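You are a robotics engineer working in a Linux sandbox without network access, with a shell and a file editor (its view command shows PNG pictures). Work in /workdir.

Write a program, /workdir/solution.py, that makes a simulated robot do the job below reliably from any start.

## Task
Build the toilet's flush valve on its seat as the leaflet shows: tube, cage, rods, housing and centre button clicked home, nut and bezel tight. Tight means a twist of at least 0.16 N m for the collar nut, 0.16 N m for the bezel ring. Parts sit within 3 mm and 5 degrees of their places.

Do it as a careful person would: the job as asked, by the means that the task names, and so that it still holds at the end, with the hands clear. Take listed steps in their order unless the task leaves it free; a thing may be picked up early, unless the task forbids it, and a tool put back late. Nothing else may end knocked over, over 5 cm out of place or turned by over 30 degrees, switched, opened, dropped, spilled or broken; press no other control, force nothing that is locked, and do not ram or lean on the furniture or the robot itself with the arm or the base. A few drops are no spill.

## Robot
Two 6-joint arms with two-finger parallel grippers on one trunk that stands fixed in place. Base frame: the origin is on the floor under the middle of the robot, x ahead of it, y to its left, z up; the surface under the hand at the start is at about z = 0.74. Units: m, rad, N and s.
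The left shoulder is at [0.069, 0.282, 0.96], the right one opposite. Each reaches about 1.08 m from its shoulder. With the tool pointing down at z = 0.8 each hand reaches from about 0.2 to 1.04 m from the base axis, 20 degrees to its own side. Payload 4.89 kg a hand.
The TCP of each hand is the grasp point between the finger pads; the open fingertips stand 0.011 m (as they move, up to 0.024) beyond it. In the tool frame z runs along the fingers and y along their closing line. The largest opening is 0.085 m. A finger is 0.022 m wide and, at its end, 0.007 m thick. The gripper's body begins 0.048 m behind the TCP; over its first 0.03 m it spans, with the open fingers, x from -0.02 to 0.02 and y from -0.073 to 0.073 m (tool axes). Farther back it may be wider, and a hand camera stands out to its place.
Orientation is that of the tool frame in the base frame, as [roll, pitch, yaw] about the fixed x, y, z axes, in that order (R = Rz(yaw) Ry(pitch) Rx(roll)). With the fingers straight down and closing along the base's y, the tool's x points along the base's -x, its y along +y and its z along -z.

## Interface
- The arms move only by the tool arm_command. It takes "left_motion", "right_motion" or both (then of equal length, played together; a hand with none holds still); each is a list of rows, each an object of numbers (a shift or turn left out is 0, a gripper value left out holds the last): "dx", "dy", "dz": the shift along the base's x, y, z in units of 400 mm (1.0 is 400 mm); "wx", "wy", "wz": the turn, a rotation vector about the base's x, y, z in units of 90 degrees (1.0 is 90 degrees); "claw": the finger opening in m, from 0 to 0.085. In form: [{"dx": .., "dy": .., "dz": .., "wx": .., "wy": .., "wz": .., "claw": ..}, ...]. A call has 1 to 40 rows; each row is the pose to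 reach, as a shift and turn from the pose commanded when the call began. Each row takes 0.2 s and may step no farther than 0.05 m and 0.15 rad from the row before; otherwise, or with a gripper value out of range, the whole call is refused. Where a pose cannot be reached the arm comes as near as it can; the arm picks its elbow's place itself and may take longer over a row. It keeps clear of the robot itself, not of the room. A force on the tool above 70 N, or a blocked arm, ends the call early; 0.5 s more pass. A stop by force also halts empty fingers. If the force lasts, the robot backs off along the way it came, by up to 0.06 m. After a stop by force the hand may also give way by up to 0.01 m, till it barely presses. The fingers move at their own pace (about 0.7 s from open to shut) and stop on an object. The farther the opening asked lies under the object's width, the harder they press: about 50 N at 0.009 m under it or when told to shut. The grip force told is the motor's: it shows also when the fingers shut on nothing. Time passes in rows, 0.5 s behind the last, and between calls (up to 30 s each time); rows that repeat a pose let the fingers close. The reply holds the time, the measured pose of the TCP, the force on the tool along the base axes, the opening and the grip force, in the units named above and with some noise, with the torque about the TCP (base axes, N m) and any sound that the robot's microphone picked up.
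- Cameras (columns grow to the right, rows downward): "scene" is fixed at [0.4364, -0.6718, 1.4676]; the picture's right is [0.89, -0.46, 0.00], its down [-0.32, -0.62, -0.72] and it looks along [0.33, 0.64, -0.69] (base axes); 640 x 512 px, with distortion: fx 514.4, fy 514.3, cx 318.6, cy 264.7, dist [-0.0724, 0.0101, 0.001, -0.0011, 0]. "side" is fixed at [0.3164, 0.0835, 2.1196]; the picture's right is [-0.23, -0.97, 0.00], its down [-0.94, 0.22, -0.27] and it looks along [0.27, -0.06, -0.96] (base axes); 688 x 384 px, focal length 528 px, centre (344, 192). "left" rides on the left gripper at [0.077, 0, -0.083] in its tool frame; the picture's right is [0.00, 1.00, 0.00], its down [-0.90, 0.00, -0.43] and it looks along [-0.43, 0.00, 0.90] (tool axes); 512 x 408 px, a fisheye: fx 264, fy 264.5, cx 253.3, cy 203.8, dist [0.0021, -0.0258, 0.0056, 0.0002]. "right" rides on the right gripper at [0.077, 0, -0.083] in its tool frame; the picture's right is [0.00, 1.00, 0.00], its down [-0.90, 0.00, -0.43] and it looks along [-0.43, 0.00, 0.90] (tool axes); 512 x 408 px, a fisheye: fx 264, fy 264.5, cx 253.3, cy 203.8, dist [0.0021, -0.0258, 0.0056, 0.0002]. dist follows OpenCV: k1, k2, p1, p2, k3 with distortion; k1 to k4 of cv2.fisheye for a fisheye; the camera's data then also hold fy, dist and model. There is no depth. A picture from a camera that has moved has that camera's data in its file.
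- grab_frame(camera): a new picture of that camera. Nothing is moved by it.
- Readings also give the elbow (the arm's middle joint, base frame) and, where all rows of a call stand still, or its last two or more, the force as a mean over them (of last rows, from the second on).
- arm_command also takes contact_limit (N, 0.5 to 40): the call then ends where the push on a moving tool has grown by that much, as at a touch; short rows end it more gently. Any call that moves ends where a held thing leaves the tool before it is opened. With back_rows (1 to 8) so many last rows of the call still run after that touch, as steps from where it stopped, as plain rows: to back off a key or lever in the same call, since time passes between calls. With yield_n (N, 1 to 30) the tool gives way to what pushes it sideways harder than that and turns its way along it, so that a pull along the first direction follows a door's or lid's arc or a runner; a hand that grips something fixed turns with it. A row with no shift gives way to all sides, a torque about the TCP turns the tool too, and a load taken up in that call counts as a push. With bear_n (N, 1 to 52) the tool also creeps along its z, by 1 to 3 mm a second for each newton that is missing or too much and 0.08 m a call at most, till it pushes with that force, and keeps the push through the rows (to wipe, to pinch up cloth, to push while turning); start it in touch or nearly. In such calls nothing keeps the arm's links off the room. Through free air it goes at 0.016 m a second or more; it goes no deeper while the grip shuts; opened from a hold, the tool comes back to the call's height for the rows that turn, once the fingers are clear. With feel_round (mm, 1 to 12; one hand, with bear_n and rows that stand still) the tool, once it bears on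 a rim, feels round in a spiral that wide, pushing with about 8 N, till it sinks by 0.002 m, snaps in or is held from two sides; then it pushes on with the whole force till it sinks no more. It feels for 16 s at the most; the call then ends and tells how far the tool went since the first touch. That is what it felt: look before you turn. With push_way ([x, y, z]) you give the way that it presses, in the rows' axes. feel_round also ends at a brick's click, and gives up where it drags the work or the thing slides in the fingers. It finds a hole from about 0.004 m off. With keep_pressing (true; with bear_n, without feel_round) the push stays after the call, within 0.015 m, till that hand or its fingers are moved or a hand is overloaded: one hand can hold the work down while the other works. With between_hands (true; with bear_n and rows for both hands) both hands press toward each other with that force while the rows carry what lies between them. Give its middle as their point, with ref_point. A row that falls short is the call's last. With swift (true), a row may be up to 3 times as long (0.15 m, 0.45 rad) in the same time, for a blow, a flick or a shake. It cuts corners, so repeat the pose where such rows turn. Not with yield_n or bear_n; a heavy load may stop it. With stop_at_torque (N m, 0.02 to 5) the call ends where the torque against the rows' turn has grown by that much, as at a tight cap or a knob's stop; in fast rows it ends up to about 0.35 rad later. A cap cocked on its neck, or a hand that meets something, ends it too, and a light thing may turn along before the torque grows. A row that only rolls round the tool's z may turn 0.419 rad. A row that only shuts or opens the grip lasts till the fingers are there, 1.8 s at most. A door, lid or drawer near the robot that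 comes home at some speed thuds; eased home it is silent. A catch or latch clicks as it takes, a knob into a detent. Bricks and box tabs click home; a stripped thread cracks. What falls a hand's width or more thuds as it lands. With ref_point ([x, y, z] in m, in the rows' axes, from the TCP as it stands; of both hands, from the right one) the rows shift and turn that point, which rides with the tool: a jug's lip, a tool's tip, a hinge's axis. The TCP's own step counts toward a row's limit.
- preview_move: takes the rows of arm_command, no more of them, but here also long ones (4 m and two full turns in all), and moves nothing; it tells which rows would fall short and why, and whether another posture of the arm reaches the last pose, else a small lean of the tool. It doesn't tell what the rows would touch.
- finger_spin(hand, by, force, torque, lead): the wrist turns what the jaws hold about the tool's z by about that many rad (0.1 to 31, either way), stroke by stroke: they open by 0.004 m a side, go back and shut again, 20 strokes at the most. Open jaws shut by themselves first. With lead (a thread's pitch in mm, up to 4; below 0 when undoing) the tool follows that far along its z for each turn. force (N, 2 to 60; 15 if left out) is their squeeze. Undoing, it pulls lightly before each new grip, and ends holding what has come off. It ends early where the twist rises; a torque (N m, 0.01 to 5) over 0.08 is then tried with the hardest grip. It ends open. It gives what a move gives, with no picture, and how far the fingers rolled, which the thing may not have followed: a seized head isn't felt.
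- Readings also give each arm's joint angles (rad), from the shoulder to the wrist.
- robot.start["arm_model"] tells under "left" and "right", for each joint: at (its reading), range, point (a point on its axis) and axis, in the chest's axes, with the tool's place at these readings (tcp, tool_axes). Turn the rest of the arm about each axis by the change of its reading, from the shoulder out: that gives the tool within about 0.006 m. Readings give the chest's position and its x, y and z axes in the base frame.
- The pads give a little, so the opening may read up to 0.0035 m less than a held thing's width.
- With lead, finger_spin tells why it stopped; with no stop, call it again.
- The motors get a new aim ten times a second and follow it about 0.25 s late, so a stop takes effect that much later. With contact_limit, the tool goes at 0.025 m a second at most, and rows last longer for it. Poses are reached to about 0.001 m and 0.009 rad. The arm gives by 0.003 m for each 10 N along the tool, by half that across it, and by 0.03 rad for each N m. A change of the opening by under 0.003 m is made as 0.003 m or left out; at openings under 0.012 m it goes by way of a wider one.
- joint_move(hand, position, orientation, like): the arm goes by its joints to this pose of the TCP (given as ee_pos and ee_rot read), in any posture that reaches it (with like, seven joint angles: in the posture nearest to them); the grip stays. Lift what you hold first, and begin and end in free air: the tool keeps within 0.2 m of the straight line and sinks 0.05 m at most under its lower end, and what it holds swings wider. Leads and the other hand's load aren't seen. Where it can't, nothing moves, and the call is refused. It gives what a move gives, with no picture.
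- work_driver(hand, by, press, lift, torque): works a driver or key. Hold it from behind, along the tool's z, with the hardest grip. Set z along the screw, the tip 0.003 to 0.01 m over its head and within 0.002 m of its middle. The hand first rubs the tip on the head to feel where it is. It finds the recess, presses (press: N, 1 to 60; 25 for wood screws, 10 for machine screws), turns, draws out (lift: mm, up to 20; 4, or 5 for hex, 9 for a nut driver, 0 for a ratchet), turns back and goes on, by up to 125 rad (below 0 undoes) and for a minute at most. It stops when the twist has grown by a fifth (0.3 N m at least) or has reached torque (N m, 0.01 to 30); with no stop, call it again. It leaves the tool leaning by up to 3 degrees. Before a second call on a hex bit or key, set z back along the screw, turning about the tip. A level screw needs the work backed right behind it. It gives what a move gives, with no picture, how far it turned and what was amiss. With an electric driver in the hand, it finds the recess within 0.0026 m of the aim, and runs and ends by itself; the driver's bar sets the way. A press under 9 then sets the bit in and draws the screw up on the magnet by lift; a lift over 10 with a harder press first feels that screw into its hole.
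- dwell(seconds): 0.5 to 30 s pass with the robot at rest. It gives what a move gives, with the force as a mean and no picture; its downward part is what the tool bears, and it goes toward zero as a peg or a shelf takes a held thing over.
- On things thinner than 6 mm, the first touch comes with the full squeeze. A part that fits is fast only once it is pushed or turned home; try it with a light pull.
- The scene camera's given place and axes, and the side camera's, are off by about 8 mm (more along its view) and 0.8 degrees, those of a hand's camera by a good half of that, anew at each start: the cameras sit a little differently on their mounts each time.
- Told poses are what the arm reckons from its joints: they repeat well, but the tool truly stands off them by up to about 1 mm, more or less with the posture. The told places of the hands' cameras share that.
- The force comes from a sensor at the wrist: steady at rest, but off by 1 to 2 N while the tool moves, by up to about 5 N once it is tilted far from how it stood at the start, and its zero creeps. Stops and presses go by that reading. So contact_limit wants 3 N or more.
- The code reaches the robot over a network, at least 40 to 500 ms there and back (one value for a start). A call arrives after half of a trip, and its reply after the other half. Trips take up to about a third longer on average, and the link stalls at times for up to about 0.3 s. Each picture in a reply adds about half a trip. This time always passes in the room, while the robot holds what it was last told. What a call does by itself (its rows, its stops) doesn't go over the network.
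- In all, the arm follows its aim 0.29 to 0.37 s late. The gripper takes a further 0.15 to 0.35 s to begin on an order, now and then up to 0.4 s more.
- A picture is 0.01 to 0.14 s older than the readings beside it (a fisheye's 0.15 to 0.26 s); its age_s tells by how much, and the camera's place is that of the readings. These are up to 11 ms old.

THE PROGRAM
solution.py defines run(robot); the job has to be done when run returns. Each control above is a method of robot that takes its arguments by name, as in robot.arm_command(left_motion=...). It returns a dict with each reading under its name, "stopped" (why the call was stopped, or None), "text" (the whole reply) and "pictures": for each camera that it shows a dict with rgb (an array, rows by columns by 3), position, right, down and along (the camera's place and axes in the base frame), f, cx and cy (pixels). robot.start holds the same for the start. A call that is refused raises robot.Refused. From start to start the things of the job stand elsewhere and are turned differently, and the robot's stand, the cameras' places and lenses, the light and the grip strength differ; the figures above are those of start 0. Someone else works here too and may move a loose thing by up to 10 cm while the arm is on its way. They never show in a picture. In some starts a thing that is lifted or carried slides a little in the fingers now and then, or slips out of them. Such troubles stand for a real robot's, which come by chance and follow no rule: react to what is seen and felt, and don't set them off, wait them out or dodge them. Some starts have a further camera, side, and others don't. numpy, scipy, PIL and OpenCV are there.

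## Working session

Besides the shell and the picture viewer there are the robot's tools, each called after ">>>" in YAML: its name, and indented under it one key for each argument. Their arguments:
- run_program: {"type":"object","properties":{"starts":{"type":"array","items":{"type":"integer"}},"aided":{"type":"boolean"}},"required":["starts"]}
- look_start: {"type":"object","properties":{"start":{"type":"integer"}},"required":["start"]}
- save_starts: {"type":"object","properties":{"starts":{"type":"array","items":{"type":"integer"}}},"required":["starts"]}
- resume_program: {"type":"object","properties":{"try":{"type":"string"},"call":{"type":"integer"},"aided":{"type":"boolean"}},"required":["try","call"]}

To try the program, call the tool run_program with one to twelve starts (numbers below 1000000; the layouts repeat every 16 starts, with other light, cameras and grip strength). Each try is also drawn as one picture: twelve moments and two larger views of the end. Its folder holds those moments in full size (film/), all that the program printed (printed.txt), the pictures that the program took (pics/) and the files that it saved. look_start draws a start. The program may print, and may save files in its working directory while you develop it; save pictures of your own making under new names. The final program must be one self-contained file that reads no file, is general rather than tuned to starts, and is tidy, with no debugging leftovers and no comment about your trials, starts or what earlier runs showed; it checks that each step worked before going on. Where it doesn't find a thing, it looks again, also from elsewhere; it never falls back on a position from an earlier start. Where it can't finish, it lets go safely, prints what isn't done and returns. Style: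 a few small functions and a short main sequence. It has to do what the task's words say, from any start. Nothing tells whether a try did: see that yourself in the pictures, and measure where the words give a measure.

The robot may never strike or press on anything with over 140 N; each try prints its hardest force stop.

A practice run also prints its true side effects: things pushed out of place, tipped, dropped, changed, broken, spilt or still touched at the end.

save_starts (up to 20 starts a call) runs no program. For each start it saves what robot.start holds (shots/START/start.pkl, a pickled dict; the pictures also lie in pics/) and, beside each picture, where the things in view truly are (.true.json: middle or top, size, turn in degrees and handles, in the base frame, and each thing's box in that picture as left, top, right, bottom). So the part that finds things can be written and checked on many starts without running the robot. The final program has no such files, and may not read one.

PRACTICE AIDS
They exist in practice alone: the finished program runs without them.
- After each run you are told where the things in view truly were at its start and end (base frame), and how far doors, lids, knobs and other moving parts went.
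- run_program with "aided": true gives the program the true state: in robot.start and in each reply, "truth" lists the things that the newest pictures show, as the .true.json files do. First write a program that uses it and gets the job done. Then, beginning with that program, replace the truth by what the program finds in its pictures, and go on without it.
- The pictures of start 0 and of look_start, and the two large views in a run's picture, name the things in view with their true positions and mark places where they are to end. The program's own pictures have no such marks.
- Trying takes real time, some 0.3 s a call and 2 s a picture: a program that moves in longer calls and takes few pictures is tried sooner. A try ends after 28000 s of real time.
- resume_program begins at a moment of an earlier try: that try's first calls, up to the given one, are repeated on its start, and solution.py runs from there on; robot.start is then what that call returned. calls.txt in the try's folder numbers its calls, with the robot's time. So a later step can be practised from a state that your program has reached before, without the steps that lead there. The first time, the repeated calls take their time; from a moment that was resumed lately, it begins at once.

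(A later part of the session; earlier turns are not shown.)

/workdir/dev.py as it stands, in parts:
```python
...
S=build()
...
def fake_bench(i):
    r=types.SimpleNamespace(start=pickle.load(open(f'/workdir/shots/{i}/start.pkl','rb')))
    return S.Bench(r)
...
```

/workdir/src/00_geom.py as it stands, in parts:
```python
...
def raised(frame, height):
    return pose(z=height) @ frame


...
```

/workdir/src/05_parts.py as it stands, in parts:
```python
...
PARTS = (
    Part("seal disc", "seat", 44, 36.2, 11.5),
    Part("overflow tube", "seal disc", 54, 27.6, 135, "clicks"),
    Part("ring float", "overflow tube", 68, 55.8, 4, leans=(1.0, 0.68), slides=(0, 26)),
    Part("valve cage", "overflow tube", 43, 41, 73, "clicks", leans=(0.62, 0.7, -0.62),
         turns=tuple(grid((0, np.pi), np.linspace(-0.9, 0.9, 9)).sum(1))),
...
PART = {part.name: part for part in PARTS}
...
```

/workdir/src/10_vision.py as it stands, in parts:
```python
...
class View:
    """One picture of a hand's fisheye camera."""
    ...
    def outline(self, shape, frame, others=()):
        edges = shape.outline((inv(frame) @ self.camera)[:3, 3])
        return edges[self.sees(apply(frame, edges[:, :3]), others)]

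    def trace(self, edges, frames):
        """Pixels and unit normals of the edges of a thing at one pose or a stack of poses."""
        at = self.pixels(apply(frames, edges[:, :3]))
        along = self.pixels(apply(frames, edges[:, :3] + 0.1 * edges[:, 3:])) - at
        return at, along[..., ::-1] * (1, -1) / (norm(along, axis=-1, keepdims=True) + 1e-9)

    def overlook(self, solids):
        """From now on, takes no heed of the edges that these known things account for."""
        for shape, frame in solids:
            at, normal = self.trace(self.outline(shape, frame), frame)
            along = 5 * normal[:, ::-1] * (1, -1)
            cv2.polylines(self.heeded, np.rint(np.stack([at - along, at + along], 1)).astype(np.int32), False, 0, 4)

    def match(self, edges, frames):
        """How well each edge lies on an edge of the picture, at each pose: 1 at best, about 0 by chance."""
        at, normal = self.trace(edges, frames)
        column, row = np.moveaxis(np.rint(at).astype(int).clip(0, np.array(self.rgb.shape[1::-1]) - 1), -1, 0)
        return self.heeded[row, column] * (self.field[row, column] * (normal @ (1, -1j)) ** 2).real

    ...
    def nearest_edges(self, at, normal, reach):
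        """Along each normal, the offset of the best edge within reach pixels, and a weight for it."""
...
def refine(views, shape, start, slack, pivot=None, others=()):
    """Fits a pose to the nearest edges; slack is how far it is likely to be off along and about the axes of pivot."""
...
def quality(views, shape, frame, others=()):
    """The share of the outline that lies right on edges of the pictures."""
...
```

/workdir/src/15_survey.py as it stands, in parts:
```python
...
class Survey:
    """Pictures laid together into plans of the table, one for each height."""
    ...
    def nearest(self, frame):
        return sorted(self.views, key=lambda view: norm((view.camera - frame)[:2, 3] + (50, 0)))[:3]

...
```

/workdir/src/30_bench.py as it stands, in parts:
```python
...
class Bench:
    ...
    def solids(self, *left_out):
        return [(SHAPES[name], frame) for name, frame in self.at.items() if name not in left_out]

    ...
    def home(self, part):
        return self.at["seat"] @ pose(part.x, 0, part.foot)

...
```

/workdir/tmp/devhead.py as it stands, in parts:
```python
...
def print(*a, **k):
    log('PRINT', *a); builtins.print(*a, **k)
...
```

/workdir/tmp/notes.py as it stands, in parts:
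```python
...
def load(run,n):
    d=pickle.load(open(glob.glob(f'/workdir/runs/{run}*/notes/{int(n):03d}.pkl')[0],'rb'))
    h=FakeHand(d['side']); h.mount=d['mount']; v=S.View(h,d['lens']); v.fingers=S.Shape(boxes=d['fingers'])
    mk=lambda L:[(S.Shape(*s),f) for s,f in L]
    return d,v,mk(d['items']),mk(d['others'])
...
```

```bash
cd /workdir && ls runs/*/sweep_*.pkl | wc -l; ls runs/*/close_*.pkl | wc -l; nproc; cat > tmp/onmate.py <<'E'
import sys,os; sys.path.insert(0,'/workdir')
from dev import *
from multiprocessing import Pool
np.set_printoptions(suppress=True,precision=2,linewidth=200)
S.say=S.note=S.dump=lambda *a,**k:None
def q2(views,shape,frame,others):
    hits=[np.zeros(15)]
    for view in views:
        edges=view.outline(shape,frame,others)
        if len(edges):
            at,normal=view.trace(edges,frame)
            c,r=np.rint(at).astype(int).T
            keep=view.heeded[r,c]>0
            off=view.nearest_edges(at,normal,1.5)[:,0]
            hits.append((view.match(edges,frame)*np.exp(-(off/0.9)**2))[keep])
    h=np.concatenate(hits); return h.mean(),len(h)-15
def score(b,mk,part):
    views=mk(); oth=b.solids()
    for v in views: v.overlook(b.solids('leaflet'))
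    sv=S.Survey(views); out=[]; old=[]
    for h in np.arange(0,part.way+1,1.5):
        g=S.raised(b.home(part),h); nv=sv.nearest(g)
        old.append((1.3*S.quality(nv,part.shape,g,oth),h))
        out.append((*q2(nv,part.shape,g,oth),h))
    best=max(out); g=S.raised(b.home(part),best[2]); nv=sv.nearest(g)
    r=S.refine(nv,part.shape,g,(1,1,1,0,0,0),None,oth)
    return f"old {max(old)[0]:.2f}@{max(old)[1]:.0f} new {best[0]:.2f}@{best[2]:.0f} n={best[1]} refined {q2(nv,part.shape,r,oth)[0]:.2f}"
def one(f):
    d=pickle.load(open(f,'rb')); start=int(f.split('start')[-1].split('/')[0])
    b=fake_bench(start%16); hands={h.side:h for h in b.hands}
    for s,h in hands.items(): h.mount=d['mounts'][s]; h.gap=85
    mk=lambda:[S.View(hands[s],p) for s,p in d['views']]
    b.at,b.built=dict(d['at']),list(d['built'])
    nxt=S.PARTS[len(b.built)]; b.at.pop(nxt.name,None)
    res=[('absent ',nxt.name,score(b,mk,nxt),f[5:])]
    if b.built:
        last=S.PART[b.built.pop()]; b.at.pop(last.name)
        res.append(('present',last.name,score(b,mk,last),f[5:]))
    return res
if __name__=='__main__':
    with Pool(4) as p: R=[x for r in p.map(one,sorted(glob.glob('runs/*/sweep_*.pkl'))) for x in r]
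    order={p.name:i for i,p in enumerate(S.PARTS)}
    for r in sorted(R,key=lambda r:(order[r[1]],r[0])): print(*r)
E
timeout 550 python tmp/onmate.py
```

```text
236
245
2
absent  seal disc old 0.03@0 new 0.04@0 n=372 refined 0.03 028_start0/sweep_176.pkl
absent  seal disc old 0.03@0 new 0.04@0 n=383 refined 0.02 028_start1/sweep_184.pkl
absent  seal disc old 0.01@0 new 0.01@0 n=366 refined 0.00 028_start2/sweep_186.pkl
absent  seal disc old 0.01@0 new 0.01@0 n=380 refined 0.01 028_start3/sweep_180.pkl
absent  seal disc old 0.02@0 new 0.03@0 n=376 refined 0.02 028_start4/sweep_174.pkl
absent  seal disc old 0.00@0 new 0.01@0 n=379 refined -0.00 028_start5/sweep_185.pkl
absent  seal disc old 0.01@0 new 0.01@0 n=372 refined 0.01 028_start6/sweep_183.pkl
absent  seal disc old 0.01@0 new 0.01@0 n=375 refined 0.02 028_start7/sweep_181.pkl
absent  seal disc old 0.01@0 new 0.01@0 n=378 refined 0.02 028_start8/sweep_184.pkl
absent  seal disc old 0.01@0 new 0.02@0 n=375 refined 0.01 030_start33/sweep_83.pkl
absent  seal disc old 0.01@0 new 0.01@0 n=404 refined 0.02 030_start36/sweep_114.pkl
absent  seal disc old 0.01@0 new 0.02@0 n=380 refined 0.02 030_start36/sweep_83.pkl
absent  seal disc old 0.49@0 new 0.64@0 n=381 refined 0.74 030_start42/sweep_83.pkl
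absent  seal disc old 0.02@0 new 0.02@0 n=375 refined 0.02 030_start43/sweep_82.pkl
absent  seal disc old 0.01@0 new 0.02@0 n=374 refined 0.02 030_start45/sweep_83.pkl
absent  seal disc old 0.02@0 new 0.02@0 n=376 refined 0.02 031_start48/sweep_83.pkl
absent  seal disc old 0.00@0 new 0.00@0 n=397 refined 0.00 031_start56/sweep_132.pkl
absent  seal disc old -0.00@0 new -0.00@0 n=371 refined 0.00 031_start56/sweep_180.pkl
absent  seal disc old 0.00@0 new 0.00@0 n=372 refined 0.01 031_start56/sweep_226.pkl
absent  seal disc old -0.00@0 new -0.00@0 n=397 refined 0.01 031_start56/sweep_272.pkl
absent  seal disc old -0.01@0 new -0.01@0 n=368 refined -0.01 031_start56/sweep_316.pkl
absent  seal disc old 0.01@0 new 0.01@0 n=377 refined 0.03 031_start56/sweep_362.pkl
absent  seal disc old -0.00@0 new -0.00@0 n=393 refined 0.00 031_start56/sweep_406.pkl
absent  seal disc old -0.00@0 new -0.00@0 n=385 refined 0.00 031_start56/sweep_83.pkl
present seal disc old 0.50@0 new 0.66@0 n=375 refined 0.73 030_start34/sweep_97.pkl
present seal disc old 0.54@0 new 0.69@0 n=381 refined 0.73 030_start37/sweep_97.pkl
present seal disc old 0.45@0 new 0.61@0 n=370 refined 0.71 030_start40/sweep_97.pkl
present seal disc old 0.51@2 new 0.68@2 n=370 refined 0.68 030_start43/sweep_128.pkl
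present seal disc old 0.54@0 new 0.67@0 n=399 refined 0.72 031_start49/sweep_145.pkl
present seal disc old 0.54@0 new 0.65@0 n=381 refined 0.72 031_start49/sweep_192.pkl
present seal disc old 0.51@0 new 0.67@0 n=375 refined 0.71 031_start49/sweep_97.pkl
present seal disc old 0.52@0 new 0.68@0 n=378 refined 0.70 031_start57/sweep_97.pkl
absent  overflow tube old -0.01@14 new -0.01@0 n=202 refined -0.02 030_start34/sweep_97.pkl
absent  overflow tube old -0.00@12 new -0.01@12 n=196 refined 0.01 030_start37/sweep_97.pkl
absent  overflow tube old 0.01@3 new 0.01@3 n=239 refined 0.01 030_start40/sweep_97.pkl
absent  overflow tube old 0.02@4 new 0.02@4 n=226 refined 0.02 030_start43/sweep_128.pkl
absent  overflow tube old 0.06@4 new 0.09@4 n=127 refined 0.09 031_start49/sweep_145.pkl
absent  overflow tube old 0.02@8 new 0.02@8 n=208 refined 0.02 031_start49/sweep_192.pkl
absent  overflow tube old -0.02@14 new -0.02@14 n=172 refined -0.03 031_start49/sweep_97.pkl
absent  overflow tube old -0.03@6 new -0.03@6 n=211 refined -0.03 031_start57/sweep_97.pkl
present overflow tube old 0.38@0 new 0.37@0 n=218 refined 0.66 030_start32/sweep_123.pkl
present overflow tube old 0.36@0 new 0.38@0 n=200 refined 0.69 030_start34/sweep_146.pkl
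present overflow tube old 0.52@0 new 0.47@0 n=240 refined 0.66 030_start35/sweep_122.pkl
present overflow tube old 0.41@0 new 0.40@0 n=223 refined 0.55 030_start41/sweep_114.pkl
present overflow tube old 0.37@0 new 0.36@0 n=226 refined 0.60 030_start41/sweep_142.pkl
present overflow tube old 0.41@0 new 0.50@0 n=167 refined 0.62 030_start44/sweep_115.pkl
present overflow tube old 0.34@0 new 0.38@0 n=193 refined 0.65 031_start50/sweep_126.pkl
present overflow tube old 0.30@0 new 0.31@0 n=210 refined 0.61 031_start50/sweep_171.pkl
present overflow tube old 0.40@0 new 0.43@0 n=192 refined 0.64 031_start50/sweep_199.pkl
present overflow tube old 0.39@0 new 0.42@0 n=196 refined 0.65 031_start50/sweep_246.pkl
present overflow tube old 0.36@0 new 0.38@0 n=204 refined 0.64 031_start50/sweep_293.pkl
present overflow tube old 0.36@0 new 0.39@0 n=195 refined 0.63 031_start50/sweep_339.pkl
present overflow tube old 0.33@0 new 0.36@0 n=194 refined 0.65 031_start50/sweep_385.pkl
present overflow tube old 0.36@0 new 0.37@0 n=208 refined 0.62 031_start50/sweep_431.pkl
present overflow tube old 0.31@2 new 0.29@2 n=231 refined 0.43 031_start54/sweep_112.pkl
present overflow tube old 0.19@2 new 0.25@2 n=158 refined 0.47 031_start62/sweep_113.pkl
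absent  ring float old 0.03@63 new 0.04@63 n=154 refined 0.03 030_start32/sweep_123.pkl
absent  ring float old 0.03@99 new 0.04@39 n=121 refined 0.03 030_start34/sweep_146.pkl
absent  ring float old 0.02@99 new 0.03@99 n=184 refined 0.06 030_start35/sweep_122.pkl
absent  ring float old 0.02@98 new 0.03@98 n=173 refined 0.04 030_start41/sweep_114.pkl
absent  ring float old 0.00@111 new 0.00@111 n=181 refined -0.02 030_start41/sweep_142.pkl
absent  ring float old 0.03@116 new 0.04@116 n=181 refined 0.04 030_start44/sweep_115.pkl
absent  ring float old 0.02@34 new 0.04@34 n=117 refined 0.03 031_start50/sweep_126.pkl
absent  ring float old 0.01@62 new 0.01@26 n=102 refined 0.00 031_start50/sweep_171.pkl
absent  ring float old 0.01@142 new 0.02@27 n=68 refined 0.00 031_start50/sweep_199.pkl
absent  ring float old 0.02@34 new 0.04@34 n=121 refined 0.03 031_start50/sweep_246.pkl
absent  ring float old 0.01@112 new 0.02@112 n=164 refined 0.00 031_start50/sweep_293.pkl
absent  ring float old 0.01@40 new 0.02@40 n=109 refined 0.02 031_start50/sweep_339.pkl
absent  ring float old 0.03@34 new 0.05@34 n=122 refined 0.05 031_start50/sweep_385.pkl
absent  ring float old 0.01@64 new 0.02@64 n=185 refined 0.01 031_start50/sweep_431.pkl
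absent  ring float old 0.02@36 new 0.05@36 n=109 refined 0.04 031_start54/sweep_112.pkl
absent  ring float old 0.03@36 new 0.07@36 n=111 refined 0.05 031_start62/sweep_113.pkl
present ring float old 0.14@0 new 0.46@0 n=73 refined 0.56 027_start19/sweep_133.pkl
present ring float old 0.13@0 new 0.38@0 n=76 refined 0.55 027_start23/sweep_129.pkl
present ring float old 0.15@0 new 0.47@0 n=51 refined 0.56 027_start23/sweep_155.pkl
present ring float old 0.10@0 new 0.32@0 n=70 refined 0.46 027_start23/sweep_179.pkl
present ring float old 0.12@0 new 0.40@0 n=72 refined 0.58 027_start23/sweep_205.pkl
present ring float old 0.13@0 new 0.42@0 n=77 refined 0.57 027_start23/sweep_231.pkl
present ring float old 0.13@0 new 0.47@0 n=58 refined 0.49 027_start23/sweep_261.pkl
present ring float old 0.10@0 new 0.31@0 n=74 refined 0.60 031_start55/sweep_125.pkl
present ring float old 0.07@3 new 0.23@4 n=70 refined 0.35 031_start63/sweep_124.pkl
present ring float old 0.16@2 new 0.48@0 n=75 refined 0.51 033_start0/sweep_130.pkl
present ring float old 0.15@2 new 0.48@2 n=72 refined 0.51 033_start0/sweep_166.pkl
present ring float old 0.14@0 new 0.48@0 n=47 refined 0.53 033_start0/sweep_212.pkl
present ring float old 0.18@0 new 0.52@0 n=79 refined 0.53 033_start0/sweep_248.pkl
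present ring float old 0.15@0 new 0.50@0 n=71 refined 0.50 033_start0/sweep_286.pkl
present ring float old 0.14@0 new 0.47@0 n=46 refined 0.51 033_start0/sweep_332.pkl
present ring float old 0.17@2 new 0.49@2 n=78 refined 0.54 033_start0/sweep_371.pkl
present ring float old 0.14@0 new 0.42@0 n=75 refined 0.51 033_start1/sweep_127.pkl
present ring float old 0.14@0 new 0.45@0 n=75 refined 0.46 033_start1/sweep_173.pkl
present ring float old 0.10@0 new 0.41@0 n=50 refined 0.49 033_start1/sweep_220.pkl
present ring float old 0.13@0 new 0.39@0 n=76 refined 0.47 033_start1/sweep_266.pkl
present ring float old 0.13@0 new 0.42@0 n=71 refined 0.44 033_start1/sweep_311.pkl
present ring float old 0.11@0 new 0.45@0 n=53 refined 0.50 033_start1/sweep_357.pkl
present ring float old 0.13@0 new 0.41@0 n=74 refined 0.51 033_start1/sweep_403.pkl
present ring float old 0.13@0 new 0.41@0 n=72 refined 0.50 033_start2/sweep_131.pkl
present ring float old 0.12@0 new 0.38@0 n=75 refined 0.54 033_start2/sweep_177.pkl
present ring float old 0.08@0 new 0.32@0 n=53 refined 0.50 033_start2/sweep_222.pkl
present ring float old 0.12@0 new 0.39@0 n=70 refined 0.54 033_start2/sweep_267.pkl
present ring float old 0.13@0 new 0.42@0 n=74 refined 0.56 033_start2/sweep_313.pkl
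present ring float old 0.08@0 new 0.32@0 n=52 refined 0.54 033_start2/sweep_358.pkl
present ring float old 0.12@2 new 0.40@0 n=65 refined 0.55 033_start2/sweep_404.pkl
present ring float old 0.12@0 new 0.40@0 n=67 refined 0.49 033_start4/sweep_141.pkl
present ring float old 0.12@0 new 0.39@0 n=73 refined 0.48 033_start4/sweep_188.pkl
present ring float old 0.10@0 new 0.38@0 n=50 refined 0.56 033_start4/sweep_235.pkl
present ring float old 0.10@0 new 0.34@0 n=66 refined 0.48 033_start4/sweep_281.pkl
present ring float old 0.15@0 new 0.43@0 n=81 refined 0.50 033_start4/sweep_327.pkl
present ring float old 0.08@0 new 0.35@0 n=48 refined 0.52 033_start4/sweep_373.pkl
present ring float old 0.12@0 new 0.42@0 n=64 refined 0.51 033_start4/sweep_418.pkl
present ring float old 0.16@0 new 0.49@0 n=80 refined 0.51 033_start5/sweep_131.pkl
present ring float old 0.13@0 new 0.44@0 n=69 refined 0.48 033_start5/sweep_176.pkl
present ring float old 0.11@0 new 0.42@0 n=55 refined 0.39 033_start5/sweep_224.pkl
present ring float old 0.15@0 new 0.43@0 n=79 refined 0.49 033_start5/sweep_271.pkl
present ring float old 0.15@0 new 0.50@0 n=70 refined 0.50 033_start5/sweep_321.pkl
present ring float old 0.14@0 new 0.50@0 n=65 refined 0.48 033_start5/sweep_366.pkl
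present ring float old 0.15@0 new 0.46@0 n=75 refined 0.50 033_start5/sweep_415.pkl
present ring float old 0.13@0 new 0.39@0 n=73 refined 0.46 033_start8/sweep_128.pkl
present ring float old 0.14@2 new 0.47@2 n=72 refined 0.54 033_start8/sweep_160.pkl
present ring float old 0.14@2 new 0.46@2 n=66 refined 0.53 033_start8/sweep_222.pkl
absent  valve cage old 0.02@62 new 0.04@10 n=218 refined 0.03 027_start19/sweep_133.pkl
absent  valve cage old 0.03@88 new 0.06@2 n=206 refined 0.07 027_start23/sweep_129.pkl
absent  valve cage old 0.02@148 new 0.03@4 n=167 refined 0.03 027_start23/sweep_155.pkl
absent  valve cage old 0.04@148 new 0.04@148 n=299 refined 0.03 027_start23/sweep_179.pkl
absent  valve cage old 0.03@62 new 0.06@0 n=199 refined 0.06 027_start23/sweep_205.pkl
absent  valve cage old 0.01@88 new 0.01@4 n=276 refined 0.00 027_start23/sweep_231.pkl
absent  valve cage old 0.02@96 new 0.02@96 n=305 refined 0.03 027_start23/sweep_261.pkl
absent  valve cage old 0.02@104 new 0.05@9 n=226 refined 0.05 031_start55/sweep_125.pkl
absent  valve cage old 0.02@94 new 0.05@4 n=225 refined 0.04 031_start63/sweep_124.pkl
absent  valve cage old 0.03@92 new 0.06@9 n=248 refined 0.06 033_start0/sweep_130.pkl
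absent  valve cage old 0.01@138 new 0.02@10 n=274 refined 0.02 033_start0/sweep_166.pkl
absent  valve cage old 0.02@147 new 0.03@3 n=153 refined 0.03 033_start0/sweep_212.pkl
absent  valve cage old 0.03@10 new 0.06@10 n=247 refined 0.04 033_start0/sweep_248.pkl
absent  valve cage old 0.01@138 new 0.02@2 n=230 refined 0.02 033_start0/sweep_286.pkl
absent  valve cage old 0.02@0 new 0.05@0 n=158 refined 0.04 033_start0/sweep_332.pkl
absent  valve cage old 0.03@92 new 0.06@10 n=257 refined 0.04 033_start0/sweep_371.pkl
absent  valve cage old 0.03@9 new 0.06@9 n=232 refined 0.06 033_start1/sweep_127.pkl
absent  valve cage old 0.03@118 new 0.03@0 n=208 refined 0.03 033_start1/sweep_173.pkl
absent  valve cage old 0.02@178 new 0.04@0 n=157 refined 0.04 033_start1/sweep_220.pkl
absent  valve cage old 0.02@9 new 0.06@9 n=226 refined 0.06 033_start1/sweep_266.pkl
absent  valve cage old 0.03@118 new 0.04@118 n=302 refined 0.03 033_start1/sweep_311.pkl
absent  valve cage old 0.02@178 new 0.05@2 n=165 refined 0.05 033_start1/sweep_357.pkl
absent  valve cage old 0.02@10 new 0.06@10 n=241 refined 0.07 033_start1/sweep_403.pkl
absent  valve cage old 0.03@12 new 0.08@12 n=231 refined 0.07 033_start2/sweep_131.pkl
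absent  valve cage old 0.01@20 new 0.03@20 n=267 refined 0.02 033_start2/sweep_177.pkl
absent  valve cage old 0.01@147 new 0.02@15 n=219 refined 0.01 033_start2/sweep_222.pkl
absent  valve cage old 0.04@14 new 0.08@14 n=245 refined 0.07 033_start2/sweep_267.pkl
absent  valve cage old 0.02@28 new 0.03@28 n=304 refined 0.02 033_start2/sweep_313.pkl
absent  valve cage old 0.01@22 new 0.03@2 n=191 refined 0.02 033_start2/sweep_358.pkl
absent  valve cage old 0.04@10 new 0.09@10 n=220 refined 0.08 033_start2/sweep_404.pkl
absent  valve cage old 0.03@24 new 0.06@14 n=241 refined 0.06 033_start4/sweep_141.pkl
absent  valve cage old 0.01@21 new 0.02@10 n=278 refined 0.02 033_start4/sweep_188.pkl
absent  valve cage old 0.02@22 new 0.05@4 n=200 refined 0.03 033_start4/sweep_235.pkl
absent  valve cage old 0.03@15 new 0.06@15 n=248 refined 0.06 033_start4/sweep_281.pkl
absent  valve cage old 0.01@10 new 0.03@10 n=267 refined 0.03 033_start4/sweep_327.pkl
absent  valve cage old 0.02@21 new 0.04@3 n=196 refined 0.02 033_start4/sweep_373.pkl
absent  valve cage old 0.03@15 new 0.07@15 n=252 refined 0.07 033_start4/sweep_418.pkl
absent  valve cage old 0.03@24 new 0.07@24 n=271 refined 0.05 033_start5/sweep_131.pkl
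absent  valve cage old 0.01@128 new 0.01@118 n=326 refined 0.01 033_start5/sweep_176.pkl
absent  valve cage old 0.02@6 new 0.06@6 n=236 refined 0.05 033_start5/sweep_224.pkl
absent  valve cage old 0.03@27 new 0.06@27 n=281 refined 0.05 033_start5/sweep_271.pkl
absent  valve cage old 0.01@126 new 0.02@0 n=186 refined 0.02 033_start5/sweep_321.pkl
absent  valve cage old 0.02@9 new 0.05@9 n=236 refined 0.05 033_start5/sweep_366.pkl
absent  valve cage old 0.03@24 new 0.06@24 n=265 refined 0.06 033_start5/sweep_415.pkl
absent  valve cage old 0.03@10 new 0.08@10 n=227 refined 0.07 033_start8/sweep_128.pkl
absent  valve cage old 0.05@138 new 0.05@138 n=275 refined 0.05 033_start8/sweep_160.pkl
absent  valve cage old 0.01@69 new 0.02@0 n=206 refined 0.02 033_start8/sweep_222.pkl
present valve cage old 0.15@0 new 0.50@0 n=172 refined 0.56 030_start34/sweep_221.pkl
present valve cage old 0.17@0 new 0.53@0 n=194 refined 0.53 030_start34/sweep_249.pkl
present valve cage old 0.15@0 new 0.53@0 n=150 refined 0.56 030_start37/sweep_181.pkl
present valve cage old 0.16@0 new 0.52@0 n=181 refined 0.55 030_start40/sweep_187.pkl
present valve cage old 0.16@2 new 0.44@2 n=208 refined 0.50 030_start43/sweep_221.pkl
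present valve cage old 0.16@2 new 0.47@2 n=185 refined 0.52 031_start48/sweep_180.pkl
present valve cage old 0.16@2 new 0.47@2 n=196 refined 0.53 033_start8/sweep_306.pkl
absent  first rod old 0.04@18 new 0.09@18 n=40 refined 0.08 030_start34/sweep_221.pkl
< truncated lines 178-280 >
...esent slider weight old 0.16@2 new 0.36@2 n=29 refined 0.43 030_start37/sweep_264.pkl
present slider weight old 0.26@2 new 0.51@2 n=39 refined 0.47 030_start40/sweep_272.pkl
present slider weight old 0.10@2 new 0.36@2 n=18 refined 0.34 030_start40/sweep_304.pkl
present slider weight old 0.14@2 new 0.29@2 n=30 refined 0.45 030_start43/sweep_299.pkl
present slider weight old 0.09@3 new 0.19@3 n=31 refined 0.35 031_start51/sweep_199.pkl
present slider weight old 0.17@2 new 0.34@2 n=34 refined 0.52 031_start55/sweep_219.pkl
present slider weight old 0.09@2 new 0.31@2 n=18 refined 0.37 031_start55/sweep_251.pkl
present slider weight old 0.10@4 new 0.22@4 n=28 refined 0.27 031_start63/sweep_250.pkl
present slider weight old 0.11@4 new 0.33@4 n=21 refined 0.30 031_start63/sweep_325.pkl
present slider weight old 0.03@0 new 0.08@0 n=23 refined 0.32 031_start63/sweep_373.pkl
present slider weight old 0.08@2 new 0.17@2 n=29 refined 0.41 031_start63/sweep_423.pkl
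absent  stop collar old 0.06@54 new 0.14@54 n=19 refined 0.11 030_start34/sweep_372.pkl
absent  stop collar old 0.05@70 new 0.10@70 n=43 refined 0.04 030_start34/sweep_400.pkl
absent  stop collar old 0.02@63 new 0.03@63 n=42 refined 0.03 030_start34/sweep_428.pkl
absent  stop collar old 0.05@54 new 0.11@54 n=20 refined 0.12 030_start34/sweep_460.pkl
absent  stop collar old 0.03@70 new 0.08@62 n=30 refined 0.07 030_start34/sweep_488.pkl
absent  stop collar old 0.01@40 new 0.03@40 n=16 refined 0.03 030_start34/sweep_516.pkl
absent  stop collar old 0.06@52 new 0.13@52 n=19 refined 0.10 030_start34/sweep_544.pkl
absent  stop collar old 0.03@69 new 0.08@66 n=33 refined 0.03 030_start34/sweep_573.pkl
absent  stop collar old 0.02@50 new 0.07@50 n=8 refined -0.00 030_start37/sweep_264.pkl
absent  stop collar old 0.01@57 new 0.03@57 n=23 refined 0.05 030_start40/sweep_272.pkl
absent  stop collar old 0.00@60 new 0.02@52 n=5 refined 0.01 030_start40/sweep_304.pkl
absent  stop collar old 0.04@68 new 0.06@45 n=4 refined 0.04 030_start43/sweep_299.pkl
absent  stop collar old 0.02@64 new 0.02@64 n=46 refined 0.01 031_start51/sweep_199.pkl
absent  stop collar old 0.06@63 new 0.12@46 n=8 refined 0.10 031_start55/sweep_219.pkl
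absent  stop collar old -0.00@9 new -0.00@9 n=2 refined -0.09 031_start55/sweep_251.pkl
absent  stop collar old 0.13@62 new 0.20@62 n=39 refined 0.22 031_start63/sweep_250.pkl
absent  stop collar old 0.02@51 new 0.10@51 n=4 refined 0.12 031_start63/sweep_325.pkl
absent  stop collar old 0.01@32 new 0.02@0 n=8 refined -0.01 031_start63/sweep_373.pkl
absent  stop collar old 0.14@62 new 0.23@62 n=38 refined 0.21 031_start63/sweep_423.pkl
present stop collar old 0.06@0 new 0.20@0 n=5 refined 0.09 030_start32/sweep_300.pkl
present stop collar old 0.02@0 new 0.11@0 n=4 refined 0.13 030_start32/sweep_332.pkl
present stop collar old 0.05@3 new 0.17@3 n=10 refined 0.23 030_start32/sweep_376.pkl
present stop collar old 0.06@0 new 0.24@0 n=7 refined 0.23 030_start35/sweep_408.pkl
present stop collar old 0.08@74 new 0.20@2 n=6 refined 0.21 030_start43/sweep_345.pkl
present stop collar old 0.04@3 new 0.12@3 n=5 refined 0.10 031_start48/sweep_295.pkl
absent  small float old 0.03@14 new 0.07@14 n=17 refined 0.05 030_start32/sweep_300.pkl
absent  small float old 0.01@48 new 0.02@48 n=76 refined 0.02 030_start32/sweep_332.pkl
absent  small float old 0.02@18 new 0.04@18 n=57 refined 0.02 030_start32/sweep_376.pkl
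absent  small float old 0.02@44 new 0.02@44 n=72 refined 0.03 030_start35/sweep_408.pkl
absent  small float old 0.01@50 new 0.02@21 n=25 refined 0.00 030_start43/sweep_345.pkl
absent  small float old 0.02@15 new 0.06@15 n=12 refined 0.05 031_start48/sweep_295.pkl
present small float old 0.09@2 new 0.24@2 n=22 refined 0.44 030_start33/sweep_304.pkl
present small float old 0.14@0 new 0.32@2 n=26 refined 0.28 030_start36/sweep_316.pkl
present small float old 0.04@0 new 0.18@0 n=7 refined 0.26 030_start36/sweep_342.pkl
present small float old 0.11@0 new 0.31@0 n=25 refined 0.40 030_start36/sweep_368.pkl
present small float old 0.13@2 new 0.29@2 n=29 refined 0.35 030_start36/sweep_396.pkl
present small float old 0.05@0 new 0.21@0 n=10 refined 0.29 030_start36/sweep_422.pkl
present small float old 0.13@0 new 0.38@0 n=25 refined 0.43 030_start36/sweep_448.pkl
present small float old 0.14@3 new 0.30@3 n=30 refined 0.30 030_start36/sweep_476.pkl
present small float old 0.04@48 new 0.15@2 n=8 refined 0.23 030_start36/sweep_502.pkl
present small float old 0.08@6 new 0.23@6 n=10 refined 0.09 031_start57/sweep_336.pkl
present small float old 0.09@27 new 0.19@27 n=38 refined 0.25 031_start63/sweep_542.pkl
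absent  top bridge old 0.02@15 new 0.02@15 n=125 refined 0.03 030_start33/sweep_304.pkl
absent  top bridge old 0.02@10 new 0.03@4 n=91 refined 0.04 030_start36/sweep_316.pkl
absent  top bridge old 0.02@36 new 0.03@36 n=137 refined 0.01 030_start36/sweep_342.pkl
absent  top bridge old 0.03@24 new 0.04@4 n=89 refined 0.02 030_start36/sweep_368.pkl
absent  top bridge old 0.02@10 new 0.04@10 n=113 refined 0.03 030_start36/sweep_396.pkl
absent  top bridge old 0.01@36 new 0.01@36 n=138 refined -0.00 030_start36/sweep_422.pkl
absent  top bridge old 0.03@24 new 0.04@24 n=187 refined 0.03 030_start36/sweep_448.pkl
absent  top bridge old 0.02@3 new 0.04@4 n=91 refined 0.05 030_start36/sweep_476.pkl
absent  top bridge old 0.02@36 new 0.03@36 n=134 refined 0.02 030_start36/sweep_502.pkl
absent  top bridge old 0.02@0 new 0.04@0 n=85 refined 0.04 031_start57/sweep_336.pkl
absent  top bridge old 0.04@33 new 0.06@4 n=92 refined 0.07 031_start63/sweep_542.pkl
present top bridge old 0.23@2 new 0.39@2 n=85 refined 0.52 030_start37/sweep_355.pkl
present top bridge old 0.33@0 new 0.56@0 n=82 refined 0.65 030_start40/sweep_380.pkl
present top bridge old 0.30@0 new 0.48@0 n=88 refined 0.47 030_start43/sweep_407.pkl
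present top bridge old 0.26@0 new 0.46@0 n=83 refined 0.46 031_start51/sweep_277.pkl
present top bridge old 0.17@0 new 0.31@0 n=77 refined 0.52 031_start54/sweep_335.pkl
present top bridge old 0.35@2 new 0.56@2 n=90 refined 0.61 031_start55/sweep_328.pkl
present top bridge old 0.33@2 new 0.56@2 n=93 refined 0.67 031_start55/sweep_361.pkl
present top bridge old 0.28@2 new 0.54@2 n=70 refined 0.58 031_start55/sweep_399.pkl
present top bridge old 0.31@0 new 0.53@0 n=84 refined 0.55 031_start57/sweep_385.pkl
present top bridge old 0.31@0 new 0.54@0 n=105 refined 0.59 031_start57/sweep_416.pkl
present top bridge old 0.18@0 new 0.30@0 n=87 refined 0.50 031_start62/sweep_368.pkl
present top bridge old 0.09@0 new 0.16@0 n=77 refined 0.34 031_start63/sweep_620.pkl
present top bridge old 0.12@8 new 0.24@8 n=84 refined 0.25 031_start63/sweep_671.pkl
present top bridge old 0.11@2 new 0.20@2 n=83 refined 0.39 031_start63/sweep_720.pkl
present top bridge old 0.10@0 new 0.17@0 n=77 refined 0.34 031_start63/sweep_764.pkl
present top bridge old 0.12@8 new 0.24@8 n=83 refined 0.29 031_start63/sweep_813.pkl
present top bridge old 0.11@2 new 0.20@2 n=85 refined 0.41 031_start63/sweep_858.pkl
present top bridge old 0.09@2 new 0.15@0 n=75 refined 0.36 031_start63/sweep_909.pkl
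present top bridge old 0.12@8 new 0.23@8 n=85 refined 0.26 031_start63/sweep_955.pkl
absent  collar nut old 0.03@0 new 0.08@0 n=37 refined 0.09 030_start37/sweep_355.pkl
absent  collar nut old 0.03@2 new 0.09@2 n=41 refined 0.10 030_start40/sweep_380.pkl
absent  collar nut old 0.02@3 new 0.06@3 n=47 refined 0.06 030_start43/sweep_407.pkl
absent  collar nut old 0.03@2 new 0.06@2 n=45 refined 0.05 031_start51/sweep_277.pkl
absent  collar nut old 0.03@3 new 0.07@3 n=34 refined 0.03 031_start54/sweep_335.pkl
absent  collar nut old 0.02@26 new 0.04@2 n=44 refined 0.08 031_start55/sweep_328.pkl
absent  collar nut old 0.01@0 new 0.05@0 n=18 refined 0.05 031_start55/sweep_361.pkl
absent  collar nut old 0.03@3 new 0.07@3 n=47 refined 0.04 031_start55/sweep_399.pkl
absent  collar nut old 0.02@4 new 0.05@4 n=39 refined 0.02 031_start57/sweep_385.pkl
absent  collar nut old 0.01@22 new 0.02@22 n=66 refined 0.03 031_start57/sweep_416.pkl
absent  collar nut old 0.03@2 new 0.06@2 n=42 refined 0.06 031_start62/sweep_368.pkl
absent  collar nut old 0.04@24 new 0.06@24 n=103 refined 0.05 031_start63/sweep_620.pkl
absent  collar nut old 0.05@22 new 0.10@15 n=46 refined 0.12 031_start63/sweep_671.pkl
absent  collar nut old 0.02@12 new 0.04@12 n=68 refined 0.02 031_start63/sweep_720.pkl
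absent  collar nut old 0.04@24 new 0.05@18 n=84 refined 0.06 031_start63/sweep_764.pkl
absent  collar nut old 0.05@22 new 0.10@2 n=20 refined 0.15 031_start63/sweep_813.pkl
absent  collar nut old 0.03@2 new 0.06@2 n=57 refined 0.06 031_start63/sweep_858.pkl
absent  collar nut old 0.03@22 new 0.04@22 n=110 refined 0.04 031_start63/sweep_909.pkl
absent  collar nut old 0.06@22 new 0.11@22 n=57 refined 0.11 031_start63/sweep_955.pkl
present collar nut old 0.11@2 new 0.29@2 n=39 refined 0.44 030_start32/sweep_491.pkl
present collar nut old 0.17@2 new 0.42@2 n=42 refined 0.47 030_start33/sweep_401.pkl
present collar nut old 0.21@2 new 0.43@2 n=56 refined 0.56 030_start35/sweep_576.pkl
present collar nut old 0.12@2 new 0.32@2 n=40 refined 0.37 031_start51/sweep_401.pkl
present collar nut old 0.17@2 new 0.38@2 n=47 refined 0.48 031_start55/sweep_540.pkl
present collar nut old 0.04@3 new 0.18@3 n=18 refined 0.21 031_start55/sweep_587.pkl
present collar nut old 0.15@0 new 0.35@0 n=46 refined 0.54 031_start55/sweep_633.pkl
present collar nut old 0.21@2 new 0.46@2 n=48 refined 0.50 031_start55/sweep_683.pkl
present collar nut old 0.05@0 new 0.21@0 n=23 refined 0.19 031_start55/sweep_727.pkl
present collar nut old 0.18@0 new 0.40@0 n=49 refined 0.54 031_start55/sweep_774.pkl
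present collar nut old 0.16@0 new 0.37@2 n=44 refined 0.52 031_start55/sweep_821.pkl
present collar nut old 0.05@2 new 0.20@2 n=20 refined 0.21 031_start55/sweep_866.pkl
absent  button housing old 0.01@12 new 0.01@12 n=144 refined 0.00 030_start32/sweep_491.pkl
absent  button housing old 0.01@6 new 0.01@6 n=154 refined 0.01 030_start33/sweep_401.pkl
absent  button housing old 0.00@10 new 0.00@10 n=139 refined 0.02 030_start35/sweep_576.pkl
absent  button housing old -0.00@2 new -0.00@2 n=154 refined 0.01 031_start51/sweep_401.pkl
absent  button housing old 0.01@2 new 0.01@2 n=200 refined 0.02 031_start55/sweep_540.pkl
absent  button housing old 0.02@12 new 0.03@12 n=92 refined 0.02 031_start55/sweep_587.pkl
absent  button housing old 0.01@12 new 0.01@12 n=221 refined 0.01 031_start55/sweep_633.pkl
absent  button housing old 0.01@2 new 0.01@2 n=196 refined 0.02 031_start55/sweep_683.pkl
absent  button housing old 0.02@9 new 0.03@9 n=101 refined 0.03 031_start55/sweep_727.pkl
absent  button housing old 0.01@10 new 0.01@10 n=213 refined 0.01 031_start55/sweep_774.pkl
absent  button housing old 0.01@4 new 0.01@4 n=184 refined 0.01 031_start55/sweep_821.pkl
absent  button housing old 0.02@10 new 0.02@10 n=92 refined 0.02 031_start55/sweep_866.pkl
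present button housing old 0.39@0 new 0.47@0 n=230 refined 0.52 027_start30/sweep_316.pkl
present button housing old 0.29@0 new 0.37@0 n=216 refined 0.67 030_start33/sweep_450.pkl
present button housing old 0.25@0 new 0.34@0 n=171 refined 0.67 030_start33/sweep_478.pkl
present button housing old 0.32@0 new 0.42@0 n=197 refined 0.65 030_start33/sweep_506.pkl
present button housing old 0.31@0 new 0.40@0 n=216 refined 0.68 030_start33/sweep_539.pkl
present button housing old 0.28@2 new 0.37@2 n=173 refined 0.66 030_start33/sweep_567.pkl
present button housing old 0.33@0 new 0.42@0 n=235 refined 0.65 030_start33/sweep_598.pkl
present button housing old 0.31@0 new 0.39@0 n=220 refined 0.67 030_start33/sweep_626.pkl
present button housing old 0.28@2 new 0.37@0 n=179 refined 0.65 030_start33/sweep_658.pkl
present button housing old 0.38@0 new 0.46@0 n=230 refined 0.66 031_start48/sweep_439.pkl
absent  ring button old 0.00@14 new 0.00@14 n=85 refined -0.00 027_start30/sweep_316.pkl
absent  ring button old 0.01@2 new 0.02@2 n=74 refined -0.01 030_start33/sweep_450.pkl
absent  ring button old 0.02@0 new 0.04@0 n=46 refined 0.03 030_start33/sweep_478.pkl
absent  ring button old -0.00@14 new -0.00@14 n=108 refined -0.01 030_start33/sweep_506.pkl
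absent  ring button old 0.00@2 new 0.01@2 n=76 refined 0.02 030_start33/sweep_539.pkl
absent  ring button old 0.01@2 new 0.03@2 n=44 refined 0.02 030_start33/sweep_567.pkl
absent  ring button old 0.01@0 new 0.02@0 n=78 refined 0.01 030_start33/sweep_598.pkl
absent  ring button old -0.01@0 new -0.01@0 n=74 refined -0.02 030_start33/sweep_626.pkl
absent  ring button old 0.02@0 new 0.05@0 n=48 refined 0.02 030_start33/sweep_658.pkl
absent  ring button old -0.01@12 new -0.01@12 n=124 refined -0.01 031_start48/sweep_439.pkl
present ring button old 0.12@2 new 0.28@2 n=80 refined 0.37 027_start16/sweep_332.pkl
present ring button old 0.14@0 new 0.36@0 n=72 refined 0.47 027_start22/sweep_367.pkl
present ring button old 0.12@0 new 0.32@0 n=71 refined 0.38 027_start30/sweep_393.pkl
present ring button old 0.12@0 new 0.30@0 n=73 refined 0.40 027_start31/sweep_394.pkl
present ring button old 0.13@0 new 0.31@0 n=81 refined 0.48 030_start43/sweep_553.pkl
present ring button old 0.17@0 new 0.43@0 n=75 refined 0.51 031_start57/sweep_531.pkl
present ring button old 0.12@0 new 0.40@0 n=48 refined 0.50 031_start57/sweep_574.pkl
absent  centre button old 0.02@4 new 0.03@4 n=63 refined 0.01 027_start16/sweep_332.pkl
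absent  centre button old 0.04@3 new 0.08@3 n=51 refined 0.08 027_start22/sweep_367.pkl
absent  centre button old 0.02@2 new 0.05@0 n=34 refined 0.06 027_start30/sweep_393.pkl
absent  centre button old 0.02@0 new 0.05@0 n=43 refined 0.05 027_start31/sweep_394.pkl
absent  centre button old 0.02@6 new 0.03@0 n=46 refined 0.02 030_start43/sweep_553.pkl
absent  centre button old 0.04@0 new 0.08@0 n=44 refined 0.08 031_start57/sweep_531.pkl
absent  centre button old 0.06@9 new 0.12@9 n=25 refined 0.09 031_start57/sweep_574.pkl
present centre button old 0.03@0 new 0.13@0 n=39 refined 0.45 027_start16/sweep_392.pkl
present centre button old 0.06@0 new 0.23@0 n=42 refined 0.33 027_start16/sweep_442.pkl
present centre button old 0.14@0 new 0.31@0 n=48 refined 0.37 030_start32/sweep_586.pkl
present centre button old 0.11@0 new 0.26@0 n=44 refined 0.32 030_start35/sweep_658.pkl
present centre button old 0.12@0 new 0.24@0 n=52 refined 0.27 031_start54/sweep_464.pkl
present centre button old 0.12@0 new 0.29@0 n=44 refined 0.33 031_start62/sweep_498.pkl
absent  bezel ring old 0.00@14 new 0.00@14 n=138 refined -0.02 027_start16/sweep_392.pkl
absent  bezel ring old 0.00@12 new 0.01@12 n=90 refined -0.03 027_start16/sweep_442.pkl
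absent  bezel ring old 0.02@21 new 0.03@3 n=84 refined 0.00 030_start32/sweep_586.pkl
absent  bezel ring old 0.02@4 new 0.04@4 n=102 refined 0.04 030_start35/sweep_658.pkl
absent  bezel ring old 0.03@6 new 0.05@6 n=109 refined 0.05 031_start54/sweep_464.pkl
absent  bezel ring old 0.02@8 new 0.03@8 n=104 refined 0.03 031_start62/sweep_498.pkl
```

```bash
cd /workdir && cp -r src tmp/src_034 && grep -h "^stopped" runs/031_start5*/replies.txt | sed -E 's/[0-9.]+/N/g' | sort | uniq -c | sort -rn | head; cat > solution.py <<'E'
def run(robot):
    s = robot.start
    print(s.get("text"))
    print({k: v for k, v in s.items() if k.endswith(("pos", "rot", "gap", "force")) or k == "stopped"})
    for cam in ("left", "right", "scene"):
        robot.grab_frame(camera=cam)
E
```

```text
     89 stopped in row N (left hand): the force on the tool changed by as much as was asked; the commanded pose now lies on the row's line, as far along as the tool got
     44 stopped in row N (right hand): the force on the tool changed by as much as was asked; the commanded pose now lies on the row's line, as far along as the tool got
     15 stopped in row N (right hand): the torque grew by the amount asked; the commanded pose is now the measured one
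      6 stopped in row N (left hand): the torque grew by the amount asked; the commanded pose is now the measured one
      6 stopped in row N (left hand): it sank and bears again, or is held from two sides; the commanded pose is now the measured one
      2 stopped in row N (right hand): the held thing left the tool; the commanded pose is now the measured one
      2 stopped in row N (left hand): the held thing left the tool; the commanded pose is now the measured one
      1 stopped in row N (right hand): it sank and bears again, or is held from two sides; the commanded pose is now the measured one
```

>>> resume_program:
  try: "034_start76"
  call: 326

```text
start 76: the program ran to its end; ended at 1038 s after 3 calls; force stops 0; side effects: none; picture: runs/035_start76/film.png
truly, at the start (base frame, m): seal disc middle [0.816, -0.055, 0.752], turned 158.0 degrees; ring float middle [0.51, -0.11, 0.755], turned -124.0 degrees; stop collar middle [0.592, 0.211, 0.748], turned -54.0 degrees; small float middle [0.786, 0.328, 0.756], turned -50.0 degrees; slider weight middle [0.573, 0.279, 0.751], turned -83.0 degrees; top bridge middle [0.569, -0.004, 0.745], turned -84.0 degrees; ring button middle [0.699, -0.434, 0.754], turned 52.0 degrees; overflow tube middle [0.721, 0.156, 0.83], turned -120.0 degrees; valve cage middle [0.827, 0.178, 0.786], turned -96.0 degrees; guide rod middle [0.697, 0.115, 0.787], turned -120.0 degrees; guide rod middle [0.676, 0.078, 0.787], turned -120.0 degrees; collar nut middle [0.542, -0.344, 0.746], turned 29.0 degrees; button housing middle [0.664, -0.27, 0.756], turned -25.0 degrees; centre button middle [0.572, -0.219, 0.75], turned 106.0 degrees; bezel ring middle [0.791, -0.188, 0.747], turned 32.0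 degrees; parts holder middle [0.7, 0.12, 0.751], turned -120.0 degrees
truly, at the end (base frame, m): seal disc middle [0.67, -0.1, 0.796], turned 157.0 degrees; ring float middle [0.67, -0.1, 0.823], turned 113.0 degrees; stop collar middle [0.67, -0.063, 0.875], turned -113.0 degrees; small float middle [0.67, -0.064, 0.899], turned -124.0 degrees; slider weight middle [0.671, -0.137, 0.878], turned -9.0 degrees; top bridge middle [0.67, -0.099, 0.931], turned -89.0 degrees; ring button middle [0.699, -0.434, 0.754], turned 52.0 degrees; overflow tube middle [0.67, -0.1, 0.878], turned -137.0 degrees; valve cage middle [0.67, -0.1, 0.829], turned -89.0 degrees; guide rod middle [0.671, -0.137, 0.899], turned -75.0 degrees; guide rod middle [0.67, -0.063, 0.899], turned 133.0 degrees; collar nut middle [0.67, -0.1, 0.948], turned -135.0 degrees; button housing middle [0.664, -0.27, 0.756], turned -25.0 degrees; centre button middle [0.572, -0.219, 0.75], turned 106.0 degrees; bezel ring middle [0.791, -0.188, 0.747], turned 32.0 degrees; parts holder middle [0.7, 0.12, 0.751], turned -120.0 degrees
clock: 1038.1
left_ee_pos: [0.6711, -0.1012, 0.977]
left_ee_rot: [3.14, -0.007, 2.353]
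left_force: [0.0, 1.2, 0.1]
left_wrist_torque: [-0.17, 0.01, 0.01]
left_finger_gap: 0.0288
left_grip_force: 0.0
left_joint angles: [0.539, 0.796, 0.0, 0.873, 1.662, 1.574, -0.25]
left_elbow: [0.3169, 0.2578, 1.2571]
right_ee_pos: [0.45, -0.4998, 1.08]
right_ee_rot: [-3.14, 0.002, -3.14]
right_force: [-0.2, -0.2, -0.5]
right_wrist_torque: [0.02, 0.0, 0.0]
right_finger_gap: 0.0852
right_grip_force: 0.0
right_joint angles: [-0.545, -0.274, 0.0, 1.967, 1.695, 1.573, -0.546]
right_elbow: [-0.0349, -0.3543, 1.369]
left joints allow a turn about the tool's z of: [2.793, -3.316]
chest position: [-0.0002, 0.0, 0.9601]
chest axes: [[1.0, 0.0, 0.0], [0.0, 1.0, 0.0], [0.0, 0.0, 1.0]]
stopped in row 13 (left hand): the held thing left the tool; the commanded pose is now the measured one
{'stopped': 'stopped in row 13 (left hand): the held thing left the tool; the commanded pose is now the measured one', 'left_ee_pos': [0.6711, -0.1012, 0.977], 'left_ee_rot': [3.14, -0.007, 2.353], 'left_force': [0.0, 1.2, 0.1], 'left_finger_gap': 0.0288, 'left_grip_force': 0.0, 'right_ee_pos': [0.45, -0.4998, 1.08], 'right_ee_rot': [-3.14, 0.002, -3.14], 'right_force': [-0.2, -0.2, -0.5], 'right_finger_gap': 0.0852, 'right_grip_force': 0.0}
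```

```bash
cd /workdir && cat solution.py | head -12 && ls runs | tail -3 && diff -r src tmp/src_034 && echo "src unchanged" && ls -la tmp/final_034.py
```

```text
def run(robot):
    s = robot.start
    print(s.get("text"))
    print({k: v for k, v in s.items() if k.endswith(("pos", "rot", "gap", "force")) or k == "stopped"})
    for cam in ("left", "right", "scene"):
        robot.grab_frame(camera=cam)
034_start82
034_start83
035_start76
src unchanged
-rw-r--r-- 1 agent agent 73987 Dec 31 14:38 tmp/final_034.py
```

>>> resume_program:
  try: "034_start76"
  call: 467

```text
start 76: the program ran to its end; ended at 1548 s after 3 calls; force stops 0; side effects: none; picture: runs/036_start76/film.png
truly, at the start (base frame, m): seal disc middle [0.816, -0.055, 0.752], turned 158.0 degrees; ring float middle [0.51, -0.11, 0.755], turned -124.0 degrees; stop collar middle [0.592, 0.211, 0.748], turned -54.0 degrees; small float middle [0.786, 0.328, 0.756], turned -50.0 degrees; slider weight middle [0.573, 0.279, 0.751], turned -83.0 degrees; top bridge middle [0.569, -0.004, 0.745], turned -84.0 degrees; ring button middle [0.699, -0.434, 0.754], turned 52.0 degrees; overflow tube middle [0.721, 0.156, 0.83], turned -120.0 degrees; valve cage middle [0.827, 0.178, 0.786], turned -96.0 degrees; guide rod middle [0.697, 0.115, 0.787], turned -120.0 degrees; guide rod middle [0.676, 0.078, 0.787], turned -120.0 degrees; collar nut middle [0.542, -0.344, 0.746], turned 29.0 degrees; button housing middle [0.664, -0.27, 0.756], turned -25.0 degrees; centre button middle [0.572, -0.219, 0.75], turned 106.0 degrees; bezel ring middle [0.791, -0.188, 0.747], turned 32.0 degrees; parts holder middle [0.7, 0.12, 0.751], turned -120.0 degrees
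truly, at the end (base frame, m): seal disc middle [0.67, -0.1, 0.796], turned 157.0 degrees; stop collar middle [0.67, -0.063, 0.875], turned -113.0 degrees; small float middle [0.67, -0.064, 0.899], turned -124.0 degrees; slider weight middle [0.671, -0.137, 0.878], turned -9.0 degrees; top bridge middle [0.67, -0.099, 0.931], turned -89.0 degrees; ring button middle [0.699, -0.434, 0.754], turned 52.0 degrees; overflow tube middle [0.67, -0.1, 0.878], turned -137.0 degrees; valve cage middle [0.67, -0.1, 0.829], turned -89.0 degrees; guide rod middle [0.671, -0.137, 0.899], turned -75.0 degrees; guide rod middle [0.67, -0.063, 0.899], turned 133.0 degrees; collar nut middle [0.67, -0.1, 0.948], turned -135.0 degrees; button housing middle [0.664, -0.27, 0.756], turned -25.0 degrees; centre button middle [0.572, -0.219, 0.75], turned 106.0 degrees; bezel ring middle [0.791, -0.188, 0.747], turned 32.0 degrees; leaflet middle [0.99, -0.169, 0.873], turned -91.0 degrees; parts holder middle [0.7, 0.12, 0.751], turned -120.0 degrees
clock: 1547.8
left_ee_pos: [0.4502, 0.4995, 1.0804]
left_ee_rot: [-3.135, 0.0, -3.138]
left_force: [-0.3, 1.0, 0.3]
left_wrist_torque: [-0.14, -0.04, 0.03]
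left_finger_gap: 0.0848
left_grip_force: 0.0
left_joint angles: [-0.548, -0.272, 0.0, 1.962, 1.688, 1.566, -0.545]
left_elbow: [-0.0341, 0.3548, 1.3691]
right_ee_pos: [0.7002, -0.173, 1.011]
right_ee_rot: [-2.867, -0.427, 1.148]
right_force: [2.4, 0.3, 1.4]
right_wrist_torque: [-0.15, 0.32, 0.17]
right_finger_gap: 0.0524
right_grip_force: 0.0
right_joint angles: [-0.003, 0.449, 0.0, 1.408, 1.761, 1.075, 1.906]
right_elbow: [0.2439, -0.4141, 1.343]
right joints allow a turn about the tool's z of: [1.047, -4.887]
chest position: [-0.0002, 0.0, 0.9601]
chest axes: [[1.0, 0.0, 0.0], [0.0, 1.0, 0.0], [0.0, 0.0, 1.0]]
{'stopped': None, 'left_ee_pos': [0.4502, 0.4995, 1.0804], 'left_ee_rot': [-3.135, 0.0, -3.138], 'left_force': [-0.3, 1.0, 0.3], 'left_finger_gap': 0.0848, 'left_grip_force': 0.0, 'right_ee_pos': [0.7002, -0.173, 1.011], 'right_ee_rot': [-2.867, -0.427, 1.148], 'right_force': [2.4, 0.3, 1.4], 'right_finger_gap': 0.0524, 'right_grip_force': 0.0}
```

```bash
cd /workdir && wc -l solution.py && ls runs | tail -2
```

```text
6 solution.py
035_start76
036_start76
```

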